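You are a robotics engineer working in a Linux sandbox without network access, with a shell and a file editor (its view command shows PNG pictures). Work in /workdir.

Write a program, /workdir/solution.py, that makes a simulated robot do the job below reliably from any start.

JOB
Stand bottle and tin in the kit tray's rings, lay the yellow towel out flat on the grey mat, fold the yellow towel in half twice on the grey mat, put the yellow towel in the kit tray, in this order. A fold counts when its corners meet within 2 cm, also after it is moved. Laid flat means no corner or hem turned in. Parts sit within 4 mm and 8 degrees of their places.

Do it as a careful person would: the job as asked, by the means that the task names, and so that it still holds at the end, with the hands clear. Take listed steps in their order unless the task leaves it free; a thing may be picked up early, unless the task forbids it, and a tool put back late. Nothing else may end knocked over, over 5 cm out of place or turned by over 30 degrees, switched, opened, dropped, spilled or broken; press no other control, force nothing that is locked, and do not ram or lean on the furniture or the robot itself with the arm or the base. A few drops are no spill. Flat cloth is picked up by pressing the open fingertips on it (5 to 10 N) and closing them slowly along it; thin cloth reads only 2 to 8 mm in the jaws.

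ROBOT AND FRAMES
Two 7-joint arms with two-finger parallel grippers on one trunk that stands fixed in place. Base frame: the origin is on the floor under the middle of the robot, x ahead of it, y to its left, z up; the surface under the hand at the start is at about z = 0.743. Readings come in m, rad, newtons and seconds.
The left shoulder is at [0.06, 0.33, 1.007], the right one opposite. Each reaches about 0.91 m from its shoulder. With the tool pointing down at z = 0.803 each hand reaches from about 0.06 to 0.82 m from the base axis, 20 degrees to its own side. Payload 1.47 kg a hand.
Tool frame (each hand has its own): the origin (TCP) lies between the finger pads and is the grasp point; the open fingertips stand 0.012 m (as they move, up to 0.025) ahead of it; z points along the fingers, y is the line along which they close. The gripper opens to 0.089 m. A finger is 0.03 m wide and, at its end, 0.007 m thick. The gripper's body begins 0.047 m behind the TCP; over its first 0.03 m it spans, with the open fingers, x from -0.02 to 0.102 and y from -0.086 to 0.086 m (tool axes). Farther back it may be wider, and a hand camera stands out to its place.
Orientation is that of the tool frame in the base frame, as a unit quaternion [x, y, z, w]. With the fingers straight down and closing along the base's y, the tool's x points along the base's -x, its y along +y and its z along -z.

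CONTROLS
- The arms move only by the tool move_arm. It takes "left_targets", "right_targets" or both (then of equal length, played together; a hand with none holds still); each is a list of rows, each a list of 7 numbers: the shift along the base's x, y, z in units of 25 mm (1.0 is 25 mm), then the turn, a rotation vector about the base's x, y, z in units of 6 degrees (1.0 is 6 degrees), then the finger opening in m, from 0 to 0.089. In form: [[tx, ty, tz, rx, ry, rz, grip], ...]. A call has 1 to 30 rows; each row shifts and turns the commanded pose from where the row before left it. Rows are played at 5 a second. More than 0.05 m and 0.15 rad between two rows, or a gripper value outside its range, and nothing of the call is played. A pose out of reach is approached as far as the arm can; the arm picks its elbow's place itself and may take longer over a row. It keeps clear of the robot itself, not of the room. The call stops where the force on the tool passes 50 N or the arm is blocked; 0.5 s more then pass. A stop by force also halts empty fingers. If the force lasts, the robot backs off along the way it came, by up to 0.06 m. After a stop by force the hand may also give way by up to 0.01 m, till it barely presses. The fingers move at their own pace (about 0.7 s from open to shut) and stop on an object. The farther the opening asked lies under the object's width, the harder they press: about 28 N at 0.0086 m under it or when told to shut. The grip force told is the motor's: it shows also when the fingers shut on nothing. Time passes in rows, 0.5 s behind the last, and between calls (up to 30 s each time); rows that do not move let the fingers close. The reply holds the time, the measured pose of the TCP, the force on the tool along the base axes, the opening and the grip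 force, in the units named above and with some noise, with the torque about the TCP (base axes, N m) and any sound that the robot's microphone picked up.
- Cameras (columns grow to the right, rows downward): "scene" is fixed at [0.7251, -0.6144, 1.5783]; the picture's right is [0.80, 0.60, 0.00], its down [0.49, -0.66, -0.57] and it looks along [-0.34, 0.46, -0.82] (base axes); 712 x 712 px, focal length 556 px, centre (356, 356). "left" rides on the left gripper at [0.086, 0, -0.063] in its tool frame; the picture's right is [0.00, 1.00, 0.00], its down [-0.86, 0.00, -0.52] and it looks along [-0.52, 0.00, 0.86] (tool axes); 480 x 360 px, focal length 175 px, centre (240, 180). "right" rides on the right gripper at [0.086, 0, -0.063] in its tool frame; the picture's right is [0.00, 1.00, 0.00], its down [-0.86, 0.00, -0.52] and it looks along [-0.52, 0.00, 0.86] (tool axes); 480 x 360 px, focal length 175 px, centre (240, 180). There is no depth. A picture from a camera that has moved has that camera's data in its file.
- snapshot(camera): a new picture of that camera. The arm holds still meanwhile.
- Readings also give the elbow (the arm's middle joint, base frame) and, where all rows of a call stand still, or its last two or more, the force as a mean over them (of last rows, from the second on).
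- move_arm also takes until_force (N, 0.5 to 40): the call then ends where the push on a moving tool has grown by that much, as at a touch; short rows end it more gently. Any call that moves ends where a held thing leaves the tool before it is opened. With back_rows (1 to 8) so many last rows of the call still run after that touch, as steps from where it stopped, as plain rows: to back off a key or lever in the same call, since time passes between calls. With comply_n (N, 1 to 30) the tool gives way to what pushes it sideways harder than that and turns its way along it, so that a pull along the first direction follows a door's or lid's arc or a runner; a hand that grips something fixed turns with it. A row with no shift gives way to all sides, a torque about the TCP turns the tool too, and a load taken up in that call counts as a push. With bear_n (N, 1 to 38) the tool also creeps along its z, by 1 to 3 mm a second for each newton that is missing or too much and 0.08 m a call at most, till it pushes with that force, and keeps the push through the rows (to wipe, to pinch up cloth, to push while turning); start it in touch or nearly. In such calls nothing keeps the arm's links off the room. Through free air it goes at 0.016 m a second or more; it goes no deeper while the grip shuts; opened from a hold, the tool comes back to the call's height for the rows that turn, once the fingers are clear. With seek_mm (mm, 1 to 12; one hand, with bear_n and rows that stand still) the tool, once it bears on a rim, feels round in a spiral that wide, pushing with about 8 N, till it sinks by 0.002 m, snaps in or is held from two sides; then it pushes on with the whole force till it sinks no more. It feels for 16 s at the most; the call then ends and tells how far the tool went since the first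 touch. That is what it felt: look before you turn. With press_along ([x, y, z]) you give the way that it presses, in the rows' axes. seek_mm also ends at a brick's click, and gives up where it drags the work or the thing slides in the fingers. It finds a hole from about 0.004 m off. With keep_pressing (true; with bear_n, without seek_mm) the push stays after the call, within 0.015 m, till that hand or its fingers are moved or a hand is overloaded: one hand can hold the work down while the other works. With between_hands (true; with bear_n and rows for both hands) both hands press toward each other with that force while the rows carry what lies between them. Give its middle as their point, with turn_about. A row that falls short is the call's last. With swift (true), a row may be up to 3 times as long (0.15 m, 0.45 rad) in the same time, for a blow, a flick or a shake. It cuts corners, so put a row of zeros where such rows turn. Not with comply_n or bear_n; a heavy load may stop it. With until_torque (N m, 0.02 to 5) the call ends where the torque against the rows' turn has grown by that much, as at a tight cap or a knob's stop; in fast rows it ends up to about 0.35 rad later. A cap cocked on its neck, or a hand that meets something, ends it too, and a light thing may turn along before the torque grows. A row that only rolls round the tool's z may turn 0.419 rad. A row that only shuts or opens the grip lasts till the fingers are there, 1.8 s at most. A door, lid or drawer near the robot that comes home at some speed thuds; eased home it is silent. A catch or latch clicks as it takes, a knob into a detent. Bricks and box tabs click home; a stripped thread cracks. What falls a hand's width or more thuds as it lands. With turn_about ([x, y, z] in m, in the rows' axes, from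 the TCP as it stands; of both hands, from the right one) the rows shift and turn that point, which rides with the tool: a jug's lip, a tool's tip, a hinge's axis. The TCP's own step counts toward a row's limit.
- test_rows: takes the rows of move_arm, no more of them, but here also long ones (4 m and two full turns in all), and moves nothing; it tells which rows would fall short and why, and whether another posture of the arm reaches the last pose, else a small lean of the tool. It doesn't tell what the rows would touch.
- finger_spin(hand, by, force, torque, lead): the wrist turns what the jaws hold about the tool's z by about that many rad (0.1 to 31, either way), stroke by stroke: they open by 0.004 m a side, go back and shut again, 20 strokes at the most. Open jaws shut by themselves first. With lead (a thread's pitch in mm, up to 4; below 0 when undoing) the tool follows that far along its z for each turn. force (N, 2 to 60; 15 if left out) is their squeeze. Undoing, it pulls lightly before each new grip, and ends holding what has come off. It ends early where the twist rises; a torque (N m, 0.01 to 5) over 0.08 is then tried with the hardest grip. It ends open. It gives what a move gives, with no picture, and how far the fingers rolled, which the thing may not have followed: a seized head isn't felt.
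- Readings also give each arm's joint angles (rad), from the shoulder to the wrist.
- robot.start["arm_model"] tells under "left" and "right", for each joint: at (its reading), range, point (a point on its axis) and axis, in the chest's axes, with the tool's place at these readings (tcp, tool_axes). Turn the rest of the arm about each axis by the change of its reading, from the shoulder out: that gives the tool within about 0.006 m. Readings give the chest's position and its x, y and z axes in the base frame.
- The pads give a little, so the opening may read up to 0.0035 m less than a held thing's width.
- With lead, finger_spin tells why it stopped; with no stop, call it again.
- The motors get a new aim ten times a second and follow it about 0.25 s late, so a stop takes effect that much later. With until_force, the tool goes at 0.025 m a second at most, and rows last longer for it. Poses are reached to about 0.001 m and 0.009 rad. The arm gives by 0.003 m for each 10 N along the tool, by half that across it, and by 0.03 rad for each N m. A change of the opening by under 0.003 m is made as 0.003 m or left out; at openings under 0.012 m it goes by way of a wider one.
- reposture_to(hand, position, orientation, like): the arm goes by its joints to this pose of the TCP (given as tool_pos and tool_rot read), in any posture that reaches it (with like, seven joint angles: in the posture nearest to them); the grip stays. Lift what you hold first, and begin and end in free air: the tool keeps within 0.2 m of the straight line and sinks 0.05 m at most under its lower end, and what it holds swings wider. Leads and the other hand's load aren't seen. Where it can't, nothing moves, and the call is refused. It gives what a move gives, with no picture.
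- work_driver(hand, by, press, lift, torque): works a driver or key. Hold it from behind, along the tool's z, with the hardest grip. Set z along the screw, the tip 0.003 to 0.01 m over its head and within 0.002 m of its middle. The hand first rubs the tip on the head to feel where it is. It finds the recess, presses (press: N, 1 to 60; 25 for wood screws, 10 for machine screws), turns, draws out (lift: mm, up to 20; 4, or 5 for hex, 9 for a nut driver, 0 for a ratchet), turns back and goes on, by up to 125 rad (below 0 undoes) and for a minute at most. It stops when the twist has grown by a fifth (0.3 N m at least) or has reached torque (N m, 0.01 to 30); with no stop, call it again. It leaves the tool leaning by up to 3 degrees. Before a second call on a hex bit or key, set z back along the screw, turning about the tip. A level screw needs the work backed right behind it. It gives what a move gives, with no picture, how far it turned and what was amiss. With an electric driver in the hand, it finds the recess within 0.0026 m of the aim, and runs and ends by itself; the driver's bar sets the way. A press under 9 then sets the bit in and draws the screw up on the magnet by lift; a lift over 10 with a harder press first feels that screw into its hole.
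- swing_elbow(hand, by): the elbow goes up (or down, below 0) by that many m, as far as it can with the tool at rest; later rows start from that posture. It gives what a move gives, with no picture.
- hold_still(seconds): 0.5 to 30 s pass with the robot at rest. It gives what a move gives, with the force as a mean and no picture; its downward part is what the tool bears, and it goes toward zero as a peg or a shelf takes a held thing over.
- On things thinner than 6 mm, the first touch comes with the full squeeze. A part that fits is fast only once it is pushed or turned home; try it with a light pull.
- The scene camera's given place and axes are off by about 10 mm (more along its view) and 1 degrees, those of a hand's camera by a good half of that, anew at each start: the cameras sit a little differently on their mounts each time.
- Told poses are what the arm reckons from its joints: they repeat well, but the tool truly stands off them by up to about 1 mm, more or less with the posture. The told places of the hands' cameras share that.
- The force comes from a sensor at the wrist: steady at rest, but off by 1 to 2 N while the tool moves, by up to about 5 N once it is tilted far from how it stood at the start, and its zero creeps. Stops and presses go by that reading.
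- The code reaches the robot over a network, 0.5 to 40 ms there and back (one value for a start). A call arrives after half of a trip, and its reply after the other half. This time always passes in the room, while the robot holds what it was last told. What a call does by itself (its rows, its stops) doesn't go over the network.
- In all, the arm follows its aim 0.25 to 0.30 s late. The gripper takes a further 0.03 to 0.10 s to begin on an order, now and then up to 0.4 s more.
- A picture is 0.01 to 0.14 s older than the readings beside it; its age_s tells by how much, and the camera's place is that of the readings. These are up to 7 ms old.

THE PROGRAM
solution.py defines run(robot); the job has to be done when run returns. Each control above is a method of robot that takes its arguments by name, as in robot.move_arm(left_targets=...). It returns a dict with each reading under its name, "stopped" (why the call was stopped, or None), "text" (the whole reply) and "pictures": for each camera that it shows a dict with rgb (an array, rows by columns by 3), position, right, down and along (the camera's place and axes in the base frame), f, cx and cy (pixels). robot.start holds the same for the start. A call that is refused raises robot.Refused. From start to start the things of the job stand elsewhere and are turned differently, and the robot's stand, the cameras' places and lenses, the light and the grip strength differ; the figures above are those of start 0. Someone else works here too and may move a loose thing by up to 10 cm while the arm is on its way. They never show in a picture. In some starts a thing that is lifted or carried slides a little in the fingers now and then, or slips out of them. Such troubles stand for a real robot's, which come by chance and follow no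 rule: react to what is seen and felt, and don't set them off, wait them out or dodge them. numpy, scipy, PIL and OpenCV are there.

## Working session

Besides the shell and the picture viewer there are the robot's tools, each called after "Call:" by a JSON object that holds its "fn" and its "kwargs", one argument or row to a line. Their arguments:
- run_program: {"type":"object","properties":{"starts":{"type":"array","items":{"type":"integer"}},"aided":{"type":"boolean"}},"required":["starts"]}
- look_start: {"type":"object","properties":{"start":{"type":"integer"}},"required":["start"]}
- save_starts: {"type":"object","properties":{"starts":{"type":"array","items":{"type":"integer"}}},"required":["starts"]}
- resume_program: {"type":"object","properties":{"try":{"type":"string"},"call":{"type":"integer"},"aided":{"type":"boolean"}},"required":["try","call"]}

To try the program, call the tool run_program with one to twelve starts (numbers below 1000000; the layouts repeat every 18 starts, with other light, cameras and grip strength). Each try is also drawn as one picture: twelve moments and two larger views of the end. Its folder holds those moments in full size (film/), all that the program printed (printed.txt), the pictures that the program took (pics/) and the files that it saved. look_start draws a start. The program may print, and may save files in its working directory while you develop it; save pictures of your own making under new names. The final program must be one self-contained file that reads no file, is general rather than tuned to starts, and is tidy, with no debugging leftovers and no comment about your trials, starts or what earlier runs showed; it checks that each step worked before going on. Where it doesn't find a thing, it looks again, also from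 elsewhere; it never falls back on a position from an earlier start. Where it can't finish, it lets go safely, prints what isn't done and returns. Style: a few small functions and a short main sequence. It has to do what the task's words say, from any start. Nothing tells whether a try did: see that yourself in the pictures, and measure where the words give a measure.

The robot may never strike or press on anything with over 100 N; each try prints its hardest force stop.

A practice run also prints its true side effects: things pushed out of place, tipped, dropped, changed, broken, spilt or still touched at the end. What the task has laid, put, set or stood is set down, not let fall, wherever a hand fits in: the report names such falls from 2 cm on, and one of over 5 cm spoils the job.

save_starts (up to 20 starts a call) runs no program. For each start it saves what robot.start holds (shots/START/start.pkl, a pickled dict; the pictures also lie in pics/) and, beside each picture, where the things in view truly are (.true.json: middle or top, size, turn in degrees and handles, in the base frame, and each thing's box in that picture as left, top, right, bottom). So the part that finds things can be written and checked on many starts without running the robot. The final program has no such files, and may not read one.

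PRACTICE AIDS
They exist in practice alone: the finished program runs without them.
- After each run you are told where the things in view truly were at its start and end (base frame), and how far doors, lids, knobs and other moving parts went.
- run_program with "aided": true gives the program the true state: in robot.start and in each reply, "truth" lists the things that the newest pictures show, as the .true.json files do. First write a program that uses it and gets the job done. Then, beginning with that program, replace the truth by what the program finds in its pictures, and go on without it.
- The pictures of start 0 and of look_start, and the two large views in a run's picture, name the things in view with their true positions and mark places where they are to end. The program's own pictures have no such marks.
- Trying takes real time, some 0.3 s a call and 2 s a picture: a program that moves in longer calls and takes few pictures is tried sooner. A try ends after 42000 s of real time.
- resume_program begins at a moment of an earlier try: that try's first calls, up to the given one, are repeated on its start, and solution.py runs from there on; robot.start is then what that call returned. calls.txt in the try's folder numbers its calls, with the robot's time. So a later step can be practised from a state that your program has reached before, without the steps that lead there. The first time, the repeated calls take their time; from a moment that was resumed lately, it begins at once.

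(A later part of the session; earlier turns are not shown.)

```bash
cd /workdir; for d in runs/026*; do echo $d; cat $d/log.txt; done
```

```text
runs/026_start0
mat [.3957 -.095] .1129 {'name': 'grey mat', 'top': [0.395, -0.095, 0.743], 'size': [0.36, 0.36], 'yaw': -90.0} [[.0019 .0042 .0016 .0007 .0027 .0004] [.0064 .0008 .0125 .0071 -.0017 .009]]
pick left bottle [.6809 .1121] [.6817 .1113] -.
  again [.6825 .1112] [true [.681 .111] .74 0]
  gripped .0432 15.8 [true [.681 .111] .74 0]
  via [.4987 -.0069] .1288
  set down [.0006 .0004 .0002] [.5 -.3 .2] [true [.315 -.125] .743 0]
pick left tin [.5843 .2344] [.5854 .2349] -.
  again [.5845 .235] [true [.585 .234] .74 0]
  gripped .0541 17.0 [true [.585 .235] .74 0]
  via [.5355 .085] .1333
  set down [-.0002 -.0009 .0001] [.4 -.1 .3] [true [.485 -.066] .743 0]
tray [.3506 -.4128 .] [[.496 -.4566] [.4948 -.359]] [[.75 .4] [.2667 .6667]]
pick right tin [.4856 -.0648] [.485 -.0652] -.
  again [.4843 -.0664] [true [.485 -.066] .743 0]
  gripped .0541 16.2 [true [.485 -.066] .743 0]
ring [.4948 -.3569] .3333 [true [.409 -.358] .78 1] [.4099 -.357 .8268]
  set down [-.0003 -.0005 .0039] [-1.1 -.2 .9] [true [.494 -.358] .744 0]
seated? [.495 -.3582] [.4948 -.3569] [true [.494 -.358] .744 0]
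pick right bottle [.3157 -.1251] [.3156 -.1242] -.
  again [.317 -.1249] [true [.315 -.124] .743 0]
  gripped .0432 15.9 [true [.315 -.125] .743 0]
ring [.4946 -.4571] .45 [true [.41 -.457] .789 0] [.4107 -.4558 .875]
  set down [.0002 -.0014 -.0001] [.2 .1 -.9] [true [.494 -.459] .744 0]
seated? [.494 -.4589] [.4946 -.4571] [true [.494 -.459] .744 0]
runs/026_start13
mat [.5944 -.0947] .0667 {'name': 'grey mat', 'top': [0.595, -0.095, 0.743], 'size': [0.36, 0.36], 'yaw': -90.0} [[.0011 -.0023 .0027 -.0007 -.0154 .0073] [.0011 -.006 .0026 .0112 -.0007 -.0036]]
pick left bottle [.9006 .1462] [.9003 .144] -56.6
  again [.9 .1446] [true [.902 .147] .74 0]
  gripped .0422 12.6 [true [.902 .145] .74 0]
  via [.7074 .0096] .0781
  set down [-.0004 -.0004 .0003] [. .1 .] [true [.516 -.125] .743 1]
pick left tin [.7507 .1685] [.7506 .1686] -12.5
  again [.75 .1687] [true [.752 .169] .74 0]
  gripped .0547 18.1 [true [.751 .169] .74 0]
  via [.7175 .0521] .1604
  set down [.0002 -.0005 .0004] [.4 . -.2] [true [.685 -.065] .743 0]
tray [.5498 -.4138 .] [[.6951 -.4575] [.6939 -.3601]] [[.6833 .3667] [.2333 .5833]]
pick right tin [.6843 -.0645] [.6842 -.0632] -.
  again [.6834 -.0635] [true [.685 -.064] .743 0]
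  gripped .0541 18.0 [true [.686 -.064] .743 0]
ring [.6928 -.3562] .55 [true [.609 -.359] .785 0] [.6075 -.3583 .8263]
  set down [-.0002 .0001 .0101] [.1 -.5 -1.1] [true [.694 -.357] .755 0]
  SEEK _gap: 0.0538
right_finger_force: 17.5
right_joint angles: [0.024, 0.789, -0.084, 1.45, 0.077, 0.904, -0.054]
right_elbow: [0.305, -0.328, 1.1759]
right joints allow a turn about the tool's z of: [3.491, -3.491]
the right tool went since the first touch: [0.0042, 0.0032, -0.0058]
chest position: [-0.0003, -0.0001, 1.0069]
chest axes: [[1.0, 0.0, 0.0003], [0.0, 1.0, -0.0002], [-0.0003, 0.0002, 1.0]]
seated? [.6951 -.3527] [.6928 -.3562] [true [.696 -.354] .744 0]
pick right tin [.6945 -.3578] None -.
pick right tin [.6946 -.3557] [.697 -.355] -.
  again [.6901 -.3514] [true [.696 -.354] .744 0]
pick right tin [.697 -.355] None -.
pick right tin [.695 -.3555] None -.
runs/026_start3
mat [.5948 -.1439] .1285 {'name': 'grey mat', 'top': [0.595, -0.145, 0.743], 'size': [0.36, 0.36], 'yaw': -90.0} [[.0037 .0035 .0005 -.0089 -.0026 .0006] [-.0079 -.0021 .0019 .0035 -.0034 -.0063]]
pick left bottle [.8455 -.0144] [.8448 -.0146] -55.0
  again [.8446 -.0147] [true [.846 -.016] .74 0]
  gripped .0432 15.4 [true [.846 -.016] .74 0]
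  via [.6799 -.0943] .2098
   !! stop 61.5 stopped in row 11 (left hand): the held thing left the tool; the commanded pose is now the measured one
  LOST [true [.699 -.096] .735 90]
pick left bottle [.7081 -.085] None -20.9
pick left bottle [.7085 -.0847] None -20.9
pick left bottle [.7087 -.0845] None -21.0
```

```bash
cd /workdir && ls && ls src dev && wc -l src/* dev/* 2>/dev/null
```

```text
__pycache__
dev
pics
runs
shots
solution.py
src
start0
dev:
base.py
data.py
dbg.py
e1.py
e10.py
e11.py
e2.py
e3.py
e4.py
e5.py
e6.py
e7.py
e8.py
e9.py
env.py
last.sh
m1.py
mk.sh
s1.py
sheet.py
t_things.py
zoom.py

src:
a_rig.py
b_see.py
c_things.py
  147 src/a_rig.py
  225 src/b_see.py
  231 src/c_things.py
  146 dev/base.py
   22 dev/data.py
   40 dev/dbg.py
   26 dev/e1.py
   27 dev/e10.py
   10 dev/e11.py
   26 dev/e2.py
   23 dev/e3.py
   21 dev/e4.py
   23 dev/e5.py
   16 dev/e6.py
   25 dev/e7.py
   12 dev/e8.py
   13 dev/e9.py
   11 dev/env.py
    4 dev/last.sh
   10 dev/m1.py
    2 dev/mk.sh
   36 dev/s1.py
   16 dev/sheet.py
   22 dev/t_things.py
   13 dev/zoom.py
 1147 total
```

```bash
cd /workdir && cat src/a_rig.py src/b_see.py
```

```text
"""Packs a polishing kit: bottle and tin go into the tray's rings, then the towel is spread,
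folded twice on the mat and laid in the tray. Lengths are in m, angles in degrees."""
from collections import namedtuple

import cv2
import numpy as np
from scipy import ndimage
from scipy.optimize import least_squares
from scipy.spatial import KDTree
from scipy.spatial.transform import Rotation

HANDS = ("left", "right")
SIDE = {"left": 1, "right": -1}
SHOULDER = {"left": np.array([0.06, 0.33, 1.007]), "right": np.array([0.06, -0.33, 1.007])}
DOWN = Rotation.from_quat([0, 1, 0, 0])
OPEN, TIP = 0.089, 0.0245           # widest opening; fingertips ahead of the TCP when nearly shut
TABLE_Z, MAT_Z, MAT_SIZE = 0.740, 0.743, 0.36
TRAY_Z, WALL_Z, TRAY_SIZE = 0.744, 0.775, 0.225


class Trouble(Exception):
    """A step that could not be completed."""


# ---------------------------------------------------------------- moving

def turned(yaw, pitch=0.0, roll=0.0):
    """Tool orientation. At yaw 0 the camera is on the robot's side of the fingers;
    a pitch below 0 swings the fingertips toward the camera's side."""
    return Rotation.from_euler("ZYX", [yaw, -pitch, roll], degrees=True) * DOWN


def pose(at=None, yaw=None, pitch=None, roll=None, grip=None):
    """A waypoint [x, y, z, yaw, pitch, roll, grip]; what is left out stays as it was."""
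    return np.array([*([None] * 3 if at is None else at), yaw, pitch, roll, grip], float)


def heading(angle):
    return np.array([np.cos(np.radians(angle)), np.sin(np.radians(angle))])


def bearing(vector):
    return np.degrees(np.arctan2(vector[1], vector[0]))


def unit(vector):
    return np.asarray(vector) / np.linalg.norm(vector)


def nearest_turn(angle, to, period=360):
    return to + (angle - to + period / 2) % period - period / 2


class Rig:
    """The two arms and their cameras."""

    def __init__(self, robot):
        self.robot, self.now = robot, robot.start
        self.yaw = {h: 0.0 for h in HANDS}
        self.grip = {h: OPEN for h in HANDS}
        self.camera = {h: Camera(robot.start["pictures"][h], self.pos(h), self.rot(h)) for h in HANDS}

    def pos(self, hand):
        return np.array(self.now[hand + "_tool_pos"], float)

    def rot(self, hand):
        return Rotation.from_quat(self.now[hand + "_tool_rot"])

    def gap(self, hand):
        return self.now[hand + "_finger_gap"]

    def force(self, hand):
        return np.array(self.now[hand + "_wrist_force"], float)

    def state(self, hand):
        yaw, pitch, roll = (self.rot(hand) * DOWN.inv()).as_euler("ZYX", degrees=True)
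        self.yaw[hand] = nearest_turn(yaw, self.yaw[hand])
        return pose(self.pos(hand), self.yaw[hand], -pitch, roll, self.grip[hand])

    def rows(self, ways, step, turn):
        """Cuts each hand's waypoints into the rows of move_arm; also gives the pose after each row."""
        last = {h: self.state(h) for h in ways}
        rows, poses = {h: [] for h in ways}, {h: [] for h in ways}
        for points in zip(*ways.values()):
            goal = {h: np.where(np.isnan(p), last[h], p) for h, p in zip(ways, points)}
            count = max(max(np.linalg.norm((goal[h] - last[h])[:3]) / step,
                            np.linalg.norm((goal[h] - last[h])[3:6]) / turn, 1) for h in ways)
            for h in ways:
                line = np.linspace(last[h], goal[h], int(np.ceil(count)) + 1)
                line[:, 6] = goal[h][6]
                for a, b in zip(line, line[1:]):
                    spin = (turned(*b[3:6]) * turned(*a[3:6]).inv()).as_rotvec(degrees=True)
                    rows[h].append(np.r_[(b - a)[:3] / 0.025, spin / 6, b[6]].tolist())
                    poses[h].append(b)
            last = goal
        return rows, poses

    def move(self, ways, step=0.04, turn=7.5, **options):
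        """Moves the hands together through their waypoints; True if they arrive."""
        rows, poses = self.rows(ways, step, turn)
        for first in range(0, len(next(iter(rows.values()))), 30):
            part = slice(first, first + 30)
            self.now = self.robot.move_arm(**{h + "_targets": rows[h][part] for h in ways}, **options)
            for h in ways:
                self.yaw[h], self.grip[h] = poses[h][part][-1][[3, 6]]
            note(self)
            if self.now["stopped"]:
                return False
        return all(np.linalg.norm(self.pos(h) - poses[h][-1][:3]) < 0.012 for h in ways)

    def go(self, hand, *points, **options):
        return self.move({hand: points}, **options)

    def fly(self, hand, goal):
        """Goes through free air by the joints, into the plain elbow-up posture."""
        goal = np.where(np.isnan(goal), self.state(hand), goal)
        side, out = SIDE[hand], bearing(goal[:3] - SHOULDER[hand])
        goal[3] = nearest_turn(goal[3], out + 180 * side)
        like = np.radians([-side * out, 0, 0, 120, 0, 60, side * (goal[3] - out) - 180])
        try:
            self.now = self.robot.reposture_to(hand=hand, position=goal[:3].tolist(), like=like.tolist(),
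                                               orientation=turned(*goal[3:6]).as_quat().tolist())
            self.yaw[hand] = goal[3]
        except self.robot.Refused as e:
            log("refused", hand, goal.round(2), e)
        return self.go(hand, goal)

    def look(self, hand):
        return View(self.robot.snapshot(camera=hand)["pictures"][hand], self.camera[hand])

    def eye_pose(self, hand, eye, yaw, pitch):
        """The waypoint that brings the hand's camera to a place."""
        return pose(np.asarray(eye) - turned(yaw, pitch).apply(self.camera[hand].mount), yaw, pitch, 0, OPEN)

    def look_from(self, hand, eye, pitch=-12.0):
        self.fly(hand, self.eye_pose(hand, eye, 180 * SIDE[hand], pitch))
        return self.look(hand)

    def rise(self, hand, z=0.96):
        if self.pos(hand)[2] < z - 0.01:
            self.go(hand, pose([None, None, z]))

    def park(self, hand):
        self.rise(hand)
        self.fly(hand, pose([0.45, 0.5 * SIDE[hand], 1.05], 180 * SIDE[hand], 0, 0, OPEN))


# ---------------------------------------------------------------- seeing

class Camera:
    """A hand's camera: its place on the tool, the error of its told pose, and what the open fingers hide."""

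    def __init__(self, picture, tcp, rot):
        self.mount = rot.inv().apply(picture["position"] - tcp)
        self.error, self.tint = np.zeros(6), np.ones(3, np.float32)
        self.clear = np.ones(np.shape(picture["rgb"])[:2], np.uint8)
        finger = np.array([[x, y, z] for x in (-0.02, 0.02) for y, z in
                           ((0.036, 0.02), (0.060, 0.02), (0.072, -0.03), (0.03, -0.06), (0.09, -0.06))])
        body = np.array([[x, y, z] for x in (-0.02, 0.036) for y in (-0.09, 0.09) for z in (-0.047, -0.08)])
        for part in (finger, finger * [1, -1, 1], body):
            pixels = View(picture, self).pixels(tcp + rot.apply(part)).clip(-5000, 5000)
            cv2.fillConvexPoly(self.clear, cv2.convexHull(pixels.astype(np.int32)), 0)


class View:
    """One picture. The told camera pose is corrected by a shift and a turn in the camera's axes."""

    def __init__(self, picture, camera):
        self.picture, self.camera = picture, camera
        self.told = np.array([picture[k] for k in ("right", "down", "along")], float).T
        self.f, self.centre = picture["f"], np.array([picture["cx"], picture["cy"]]) - 0.5

    @property
    def rgb(self):
        return np.asarray(self.picture["rgb"], np.float32) / self.camera.tint

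    @property
    def eye(self):
        return self.picture["position"] + self.told @ self.camera.error[:3]

    @property
    def axes(self):
        return self.told @ Rotation.from_rotvec(self.camera.error[3:]).as_matrix()

    def pixels(self, points):
        local = (np.asarray(points) - self.eye) @ self.axes
        return local[..., :2] / np.maximum(local[..., 2:], 1e-6) * self.f + self.centre

    def rays(self, pixels):
        flat = (np.asarray(pixels, float) - self.centre) / self.f
        return np.concatenate([flat, np.ones_like(flat[..., :1])], -1) @ self.axes.T

    def ground(self, pixels, z):
        """Where the rays of these pixels meet the level z."""
        rays = self.rays(pixels)
        return (self.eye + rays * (z - self.eye[2]) / rays[..., 2:])[..., :2]

    def colours(self, xy, z):
        """The colours seen at a 2-d array of places on the level z; NaN where they are out of sight."""
        pixels = self.pixels(at_height(xy, z)).clip(-9, 9999).astype(np.float32)
        image = np.where(self.camera.clear[..., None] > 0, self.rgb, np.float32("nan"))
        return cv2.remap(image, pixels, None, cv2.INTER_LINEAR, borderValue=(np.nan,) * 3)


class Plan:
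    """A square grid on the table, in which pictures are redrawn as seen from straight above."""

    def __init__(self, centre, size, cell):
        self.cell, self.origin = cell, np.asarray(centre) - size / 2
        self.xy = self.origin + np.moveaxis(np.indices((int(size / cell),) * 2), 0, -1) * cell

    def parts(self, mask):
        """The places of each connected part of a mask, the largest first."""
        labels, count = ndimage.label(mask)
        order = np.argsort(-np.bincount(labels.ravel(), minlength=count + 1)[1:])
        return [self.xy[labels == 1 + i] for i in order[:8]]


def at_height(xy, z):
    xy = np.asarray(xy, float)
    return np.concatenate([xy, np.zeros_like(xy[..., :1]) + z], -1)


def across(vector):
    return np.stack([-vector[..., 1], vector[..., 0]], -1)


def table_colour(colours):
    """The colour of the table, which is the brightest large grey surface."""
    seen = colours[np.isfinite(colours[..., 0])]
    grey = seen[seen.min(1) > 0.65 * seen.max(1)]
    level = grey.sum(1)
    low, high = np.percentile(level, [80, 95])
    return grey[(level >= low) & (level <= high)].mean(0)


def darkness(colours):
    return -colours.mean(-1)


def redness(colours):
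    r, g, b = np.moveaxis(colours, -1, 0)
    return r - g - 2 * np.maximum(g - b, 0)


def blueness(colours):
    return colours[..., 2] - 1.25 * colours[..., 0]


def yellowness(colours):
    return colours[..., :2].min(-1) - colours[..., 2]


def has(tone, colours):
    return tone(colours) > 0.11 * (colours.sum(-1) + 60)


def edges(view, places, outward, z, reach, tone):
    """How far outside each place on an outline the tone falls off; NaN where there is no clear edge."""
    offsets = np.linspace(-1, 1, 41) * (reach + 0.003)
    colours = view.colours(places[:, None] + offsets[:, None] * outward[:, None], z)
    fall = -np.gradient(ndimage.gaussian_filter1d(tone(colours), 1.0, axis=1), axis=1)
    fall = np.nan_to_num(fall * np.isfinite(fall).all(1, keepdims=True))
    peak = fall.max(1)
    weight = np.maximum(fall - 0.5 * peak[:, None], 0) * (abs(offsets - offsets[fall.argmax(1), None]) < 0.006)
    clear = peak > 0.4 * np.percentile(peak, 90)
    if tone is not yellowness:
        clear &= ~has(yellowness, colours).any(1)
    return np.where(clear, weight @ offsets / (weight.sum(1) + 1e-9), np.nan)


def find_mat(views):
    """The mat's rough middle and turn, as [x, y, angle]; takes the cameras' colour cast from the table."""
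    plan = Plan([0.55, 0.0], 1.2, 0.004)
    mask = np.zeros(plan.xy.shape[:2], bool)
    for view in views:
        colours = view.colours(plan.xy, MAT_Z)
        table = table_colour(colours)
        view.camera.tint *= table / table.mean()
        r, g, b = np.moveaxis(colours / table, -1, 0)
        mask |= ndimage.binary_opening((g > 0.25) & (g < 0.7) & (b > 1.15 * r) & (b < 1.7 * r), iterations=3)
    for part in plan.parts(mask):
        centre, size, angle = cv2.minAreaRect(part.astype(np.float32))
        if np.abs(np.array(size) - MAT_SIZE).max() < 0.05:
            return np.array([*centre, nearest_turn(angle, 0, 90)])
    return None


def calibrate(views, mat):
    """Fits the mat's place and the cameras' errors to the mat's edges in all views; gives the mat's place."""
    cameras = list(dict.fromkeys(view.camera for view in views))
    likely = np.tile([0.006] * 3 + [0.01] * 3, len(cameras))

    def misfit(guess, seen):
        for camera, error in zip(cameras, guess[3:].reshape(-1, 6)):
            camera.error = error
        gaps = [(view.ground(pixels, MAT_Z) - guess[:2]) @ heading(guess[2] + side) - MAT_SIZE / 2
                for view, side, pixels in seen]
        return np.concatenate([*gaps, 0.0005 * guess[3:] / likely]) * 1000

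    guess = np.concatenate([mat, *[camera.error for camera in cameras]])
    for reach in (0.025, 0.010, 0.004):
        seen = []
        for side in (0, 90, 180, 270):
            out = heading(guess[2] + side)
            places = guess[:2] + MAT_SIZE * (out / 2 + np.linspace(-0.45, 0.45, 25)[:, None] * across(out))
            for view in views:
                if (view.eye[:2] - guess[:2]) @ out < MAT_SIZE / 2:
                    found = places + edges(view, places, out[None], MAT_Z, reach, darkness)[:, None] * out
                    seen.append((view, side, view.pixels(at_height(found[np.isfinite(found[:, 0])], MAT_Z))))
        guess = least_squares(misfit, guess, args=(seen,), loss="cauchy", f_scale=reach * 150,
                              x_scale=np.r_[0.01, 0.01, 1, likely]).x
    if np.median(np.abs(misfit(guess, seen))) > 1.0:
        raise Trouble("the mat's edges do not agree between the pictures")
    return guess[:3]


def find_tray(view):
    """The tray's middle and turn, and the rough middles of its two rings."""
    plan = Plan(view.eye[:2], 0.7, 0.002)
    colours = view.colours(plan.xy, WALL_Z)
    shade = colours / table_colour(colours)
    dark = (shade.mean(-1) < 0.5) & (shade[..., 2] - shade[..., 0] < 0.07)
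    dark = ndimage.binary_fill_holes(ndimage.binary_opening(dark, iterations=2))
    for body in plan.parts(cv2.morphologyEx(np.uint8(dark), cv2.MORPH_OPEN, np.ones((45, 45)))):
        centre, size, angle = cv2.minAreaRect(body.astype(np.float32))
        beyond = np.abs((plan.xy - centre) @ heading([angle, angle + 90])).max(-1) - TRAY_SIZE / 2
        blobs = plan.parts(ndimage.binary_opening(dark & (beyond > 0.012), iterations=5))
        rings = [blob.mean(0) for blob in blobs if 0.0012 < len(blob) * plan.cell ** 2 < 0.005
                 and np.linalg.norm(blob.mean(0) - centre) < 0.2]
        if np.abs(np.array(size) - TRAY_SIZE).max() < 0.03 and len(rings) == 2:
            return np.array([*centre, nearest_turn(angle, 0, 90)]), rings
    return None


def fit_round(view, outline, place, tone, foot=TABLE_Z):
    """Fits an upright round shape, given as (radius, height) pairs, to the edges in a view.
    Gives its place and the share of its outline that is seen to fit."""
    spokes = heading(np.arange(0, 360, 6)).T
    shape = np.concatenate([at_height(radius * spokes, foot + height) for radius, height in outline])
    level = shape[:, 2].mean()
    for reach in (0.012, 0.005, 0.002):
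        cast = view.ground(view.pixels(shape + [*place, 0]), level)
        offsets = edges(view, cast[np.argmax(spokes @ cast.T, 1)], spokes, level, reach, tone) * 1000
        found = np.isfinite(offsets)
        if found.sum() < 20:
            return place, 0.0
        fit = least_squares(lambda shift: spokes[found] @ shift - offsets[found], np.zeros(2),
                            loss="cauchy", f_scale=reach * 200)
        place = place + fit.x / 1000
    return place, np.sum(np.abs(fit.fun) < 1.0) / len(spokes)


def find_thing(view, thing, foot=TABLE_Z):
    """Where the bottle or the tin stands upright, from the blobs of its colour; or None."""
    labels, count = ndimage.label(has(thing.tone, view.rgb))
    sizes = np.bincount(labels.ravel(), minlength=count + 1)[1:]
    fits = [(None, 0.41)]
    for label in [1 + i for i in np.argsort(-sizes)[:6] if sizes[i] > 30]:
        blob = np.argwhere(labels == label)[:, ::-1]
        middle = (blob.min(0) + blob.max(0)) / 2
        if unit(view.rays(middle))[2] < -0.45:
            place = view.ground(middle, foot + np.mean(thing.outline, 0)[1])
            fits.append(fit_round(view, thing.outline, place, thing.tone, foot))
    return max(fits, key=lambda fit: fit[1])[0]


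Thing = namedtuple("Thing", "name width height hold tone outline ring")
BOTTLE = Thing("bottle", 0.044, 0.122, 0.074, redness, ((0.021, 0.077), (0.021, 0.092), (0.018, 0.1)), ((0.026, 0.0), (0.026, 0.039)))
TIN = Thing("tin", 0.055, 0.040, 0.030, blueness, ((0.027, 0.002), (0.027, 0.039)), ((0.0325, 0.0), (0.0325, 0.016)))
```

```bash
cd /workdir && cat src/c_things.py dev/dbg.py dev/m1.py dev/mk.sh dev/env.py
```

```text
# ---------------------------------------------------------------- the table

class Table:
    """Where the mat and the tray are. Places on the mat are given ahead of and left of its middle."""

    def __init__(self, mat):
        self.middle, self.turn = mat[:2], mat[2]
        self.axes = heading([self.turn, self.turn + 90])
        self.tray, self.rings = None, {}

    def at(self, ahead, left):
        return self.middle + self.axes @ [ahead, left]

    def local(self, xy):
        return (np.asarray(xy) - self.middle) @ self.axes

    def floor(self, xy):
        return MAT_Z if np.abs(self.local(xy)).max() < MAT_SIZE / 2 else TABLE_Z


def survey(rig):
    """Finds the mat, and uses its edges to correct the poses of both hands' cameras."""
    for x, y in ((0.56, 0.25), (0.48, 0.2), (0.66, 0.2)):
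        views = [rig.look_from(h, [x, y * SIDE[h], 1.17], -30) for h in HANDS]
        mat = find_mat(views)
        if mat is not None:
            break
    else:
        raise Trouble("the mat was not found")
    for hand, other in (HANDS, HANDS[::-1]):
        rig.park(other)
        side = SIDE[hand]
        views.append(rig.look_from(hand, [mat[0] - 0.03, mat[1] + 0.04 * side, 1.10], -20))
        for yaw in (90, 180, 270):
            rig.go(hand, pose([mat[0], mat[1] + 0.05 * side, 0.92], yaw * side, 0))
            views.append(rig.look(hand))
    return Table(calibrate(views, mat))


def locate_tray(rig, table):
    """Finds the tray, and tells its rings apart by their width."""
    for ahead, left in ((-0.01, -0.3), (0.07, -0.3), (-0.07, -0.38), (0.0, -0.2)):
        view = rig.look_from("right", [*table.at(ahead, left), 1.13])
        found = find_tray(view)
        if found:
            table.tray, rings = found
            rings.sort(key=lambda ring: fit_round(view, TIN.ring, ring, darkness)[1]
                       - fit_round(view, BOTTLE.ring, ring, darkness)[1])
            table.rings = {BOTTLE: rings[0], TIN: rings[1]}
            log("tray", table.tray, rings, [[fit_round(view, t.ring, r, darkness)[1] for t in (BOTTLE, TIN)] for r in rings])
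            return
    raise Trouble("the tray was not found")


# ---------------------------------------------------------------- bottle and tin

def distance(hand, xy):
    return np.linalg.norm(np.asarray(xy) - SHOULDER[hand][:2])


def lean_for(hand, *places):
    """The pitch that the hand needs to reach all these places."""
    far = max(distance(hand, xy) for xy in places)
    return -np.interp(far, [0.68, 0.75, 0.80, 0.84, 0.87], [0, 15, 30, 45, 62])


def holding(hand, thing, xy, foot, pitch, grip=None):
    """The waypoint at which the hand holds the thing with its foot at that place and height."""
    yaw = 180 * SIDE[hand] + (bearing(xy - SHOULDER[hand][:2]) if pitch < -1 else 0)
    tcp = np.array([*xy, foot + thing.hold]) - turned(yaw, pitch).apply([0, 0, 0.012])
    return pose(tcp, yaw, pitch, 0, grip)


def search(rig, table, thing, hand, near=None):
    """Looks for a standing thing, first where it is expected, then all over the table."""
    side = SIDE[hand]
    eyes = [(0.68, 0.22 * side), (0.78, 0.2 * side), (0.66, 0.42 * side), (0.55, 0.0), (0.42, 0.3 * side)]
    for eye in ([] if near is None else [near]) + eyes:
        view = rig.look_from(hand, [*eye, 1.14], -30)
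        place = find_thing(view, thing)
        if place is not None:
            return place, view
    return None, view


def pick(rig, table, hand, thing, place, goal):
    """Takes the thing from about that place, leaning as far as is needed there and at the goal.
    Gives its true place, or None if it is not in the hand."""
    for _ in range(4):
        floor, pitch = table.floor(place), lean_for(hand, place, goal)
        above = holding(hand, thing, place, floor + 0.08, pitch, OPEN)
        rig.fly(hand, rig.eye_pose(hand, [*place, 1.0], above[3], pitch))
        seen = find_thing(rig.look(hand), thing, floor)
        log("pick", hand, thing.name, place, seen, pitch)
        if seen is None:
            return None
        shift, place = np.linalg.norm(seen - place), seen
        if shift > 0.015:
            continue
        rig.go(hand, holding(hand, thing, place, floor + 0.08, pitch))
        again = find_thing(rig.look(hand), thing, floor)
        log("  again", again, true_place(rig, thing))
        if again is not None and np.linalg.norm(again - place) < 0.006:
            rig.go(hand, holding(hand, thing, place, floor + 0.03, pitch), step=0.02)
            if rig.go(hand, holding(hand, thing, place, floor, pitch), until_force=8):
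                rig.go(hand, pose(grip=thing.width + 0.008), pose(grip=thing.width - 0.007), pose())
                log("  gripped", rig.gap(hand), rig.now[hand + "_finger_force"], true_place(rig, thing))
                if holds(rig, hand, thing):
                    return place, pitch
            rig.go(hand, pose(grip=OPEN))
        rig.rise(hand)
    return None


def holds(rig, hand, thing):
    return abs(rig.gap(hand) - thing.width) < 0.0045 and rig.now[hand + "_finger_force"] > 8


def set_down(rig, hand, thing, xy, floor, pitch):
    """Lowers the held thing till it bears; gives how far above the floor its foot then seems to be."""
    target = holding(hand, thing, xy, floor, pitch)
    rig.go(hand, target - [0, 0, 0.005, 0, 0, 0, 0], until_force=4, step=0.004)
    log("  set down", rig.pos(hand) - target[:3], rig.force(hand), true_place(rig, thing))
    return rig.pos(hand)[2] - target[2]


def let_go(rig, hand, thing):
    rig.go(hand, pose(grip=thing.width + 0.012), pose(), pose(rig.pos(hand) + [0, 0, 0.07]), step=0.02)
    rig.go(hand, pose([None, None, 0.96], grip=OPEN))


def detour(hand, start, goal, obstacles):
    """A place to pass on the way that keeps clear of the obstacles, and the clearance then left."""
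    grid = Plan((start + goal) / 2, 0.6, 0.03).xy.reshape(-1, 2)
    vias = np.array([xy for xy in grid if distance(hand, xy) <= max(distance(hand, start), distance(hand, goal))])
    shares = np.linspace(0.1, 1, 10)[:, None]
    ways = np.concatenate([end + shares * (vias[:, None] - end) for end in (start, goal)], 1)
    room = KDTree(obstacles).query(ways)[0].min(1)
    length = np.linalg.norm(vias - start, axis=1) + np.linalg.norm(vias - goal, axis=1)
    best = np.argmin(length + 20 * np.maximum(0.06 - room, 0))
    return vias[best], room[best]


def obstacles_in(view, thing):
    """Places taken up by the towel and by the other of the two things."""
    plan = Plan([0.6, 0.15], 0.9, 0.01)
    places = [plan.xy[has(yellowness, view.colours(plan.xy, 0.75))], [[9.0, 9.0]]]
    other = TIN if thing is BOTTLE else BOTTLE
    place = find_thing(view, other)
    if place is not None:
        margin = other.width / 2 + (0.06 if other is BOTTLE else 0)
        places += [place + margin * heading(np.arange(0, 360, 20)).T, [place]]
    return np.concatenate(places)


def bring(rig, table, thing, spot):
    """The left hand brings a thing to a spot on the mat, where the right hand reaches it."""
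    place = None
    for _ in range(4):
        place, view = search(rig, table, thing, "left", place)
        if place is None:
            break
        if np.linalg.norm(place - spot) < 0.03:
            return
        taken = pick(rig, table, "left", thing, place, spot)
        if taken:
            place, pitch = taken
            via, room = detour("left", place, spot, obstacles_in(view, thing))
            foot = MAT_Z + (0.018 if room > 0.035 else 0.044)
            log("  via", via, room)
            rig.go("left", *[holding("left", thing, xy, foot, pitch) for xy in (place, via, spot)], step=0.025)
            if holds(rig, "left", thing):
                set_down(rig, "left", thing, spot, MAT_Z, pitch)
                let_go(rig, "left", thing)
                return
            log("  LOST", true_place(rig, thing))
            place = rig.pos("left")[:2]
            let_go(rig, "left", thing)
    raise Trouble(f"the {thing.name} could not be brought to the mat")


def insert(rig, table, thing, place):
    """Carries the held thing over the tray, looks at its ring and lowers it in; True if it is seated."""
    ring, rim = table.rings[thing], TABLE_Z + thing.ring[1][1]
    foot = max(rim, WALL_Z) + 0.010
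    beside = ring - turned(-180).apply(rig.camera["right"].mount)[:2]
    rig.go("right", *[holding("right", thing, xy, foot, 0) for xy in (place, beside)], step=0.025)
    if not holds(rig, "right", thing):
        return False
    ring, share = fit_round(rig.look("right"), thing.ring, ring, darkness)
    log("ring", ring, share, true_place(rig, thing), rig.pos("right"))
    table.rings[thing] = ring
    rig.go("right", holding("right", thing, ring, foot, 0), step=0.02)
    if set_down(rig, "right", thing, ring, TRAY_Z, 0) > 0.005:
        rig.go("right", pose(), pose(), bear_n=8, seek_mm=6)
        log("  SEEK", rig.now["text"][-400:])
    return True


def seated(rig, table, thing):
    ring = table.rings[thing]
    rig.go("right", rig.eye_pose("right", [*ring, 1.0], -180, 0))
    place = find_thing(rig.look("right"), thing, TRAY_Z)
    log("seated?", place, ring, true_place(rig, thing))
    return place is not None and np.linalg.norm(place - ring) < 0.004


def stand_in_rings(rig, table):
    """The tall bottle is moved out of the way first and put in last, so that it is never in the hand's way."""
    spots = {BOTTLE: table.at(-0.08, -0.03), TIN: table.at(0.09, 0.03)}
    rig.park("right")
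    for thing in (BOTTLE, TIN):
        bring(rig, table, thing, spots[thing])
    rig.park("left")
    locate_tray(rig, table)
    for thing in (TIN, BOTTLE):
        place = spots[thing]
        for _ in range(4):
            taken = pick(rig, table, "right", thing, place, place)
            if taken:
                insert(rig, table, thing, taken[0])
                let_go(rig, "right", thing)
                if seated(rig, table, thing):
                    break
            place, _ = search(rig, table, thing, "right", place)
            if place is None:
                raise Trouble(f"the {thing.name} is lost")
        else:
            raise Trouble(f"the {thing.name} is not in its ring")




LOG = open("log.txt", "w")


def fmt(a):
    if isinstance(a, str): return a
    if isinstance(a, (list, tuple)): return "[" + " ".join(fmt(x) for x in a) + "]"
    if isinstance(a, np.ndarray): return fmt(a.tolist())
    if isinstance(a, (float, np.floating)): return f"{a:.4f}".rstrip("0").replace("0.", ".") if abs(a) < 1 else f"{a:.3f}".rstrip("0") if abs(a) < 2 else f"{a:.1f}"
    return str(a)


def log(*a):
    print(*[fmt(x) for x in a], file=LOG, flush=True)


def note(rig):
    s = rig.now
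    for l in s["text"].split("\n"):
        if "out of reach" in l: log("   !!", s["time_s"], l[:10], l[l.find(": row"):][:130])
    if s["stopped"] and "as much as was asked" not in s["stopped"]: log("   !! stop", s["time_s"], s["stopped"][:150])


def truth(rig, name):
    if "truth" not in rig.robot.start: return None
    for cam in ("scene", "right", "left"):
        for t in rig.robot.snapshot(camera=cam).get("truth", []):
            if name in t["name"]: return t


def true_place(rig, thing):
    ts = [t for t in rig.now.get("truth", []) if thing.name in t["name"]]
    t = truth(rig, thing.name)
    return t and ["true", t["centre"][:2], t["foot_top_z"][0], t["tilt"]]


def show(rig, tag="", hands=HANDS):
    s = rig.now
    log(tag, "t", s["time_s"], *[f"| {h[0]} {fmt(s[h+'_tool_pos'])} F{fmt(s[h+'_wrist_force'])} gap {s[h+'_finger_gap']} {s[h+'_finger_force']}" for h in hands])


def run(robot):
    rig = Rig(robot)
    try:
        table = survey(rig)
        log("mat", table.middle, table.turn, truth(rig, "mat"), [rig.camera[h].error for h in HANDS])
        stand_in_rings(rig, table)
    except Trouble as e:
        print("TROUBLE", e)
#!/bin/bash
cd /workdir; cat src/[a-y]_*.py dev/dbg.py dev/$1.py > solution.py; python3 -m py_compile solution.py; date
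import sys,glob,pickle,os; sys.path.insert(0,'/workdir/dev')
from data import *
exec("".join(open(f).read() for f in sorted(glob.glob('/workdir/src/[a-y]_*.py'))))
def cams(i):
    s=pickle.load(open(f'/workdir/shots/{i}/start.pkl','rb'))
    return {h:Camera({**s['pictures'][h],'position':np.array(s['pictures'][h]['position'])},np.array(s[h+'_tool_pos']),Rotation.from_quat(s[h+'_tool_rot'])) for h in HANDS}
def views(i,cal=True):
    C=cams(i); S=survey(i); V={h:[View(p,C[h]) for p in S[h]] for h in HANDS}
    m=find_mat([V[h][1] for h in HANDS])
    if cal: m=calibrate([v for h in HANDS for v in V[h][1:5]],m)
    return V,m
```

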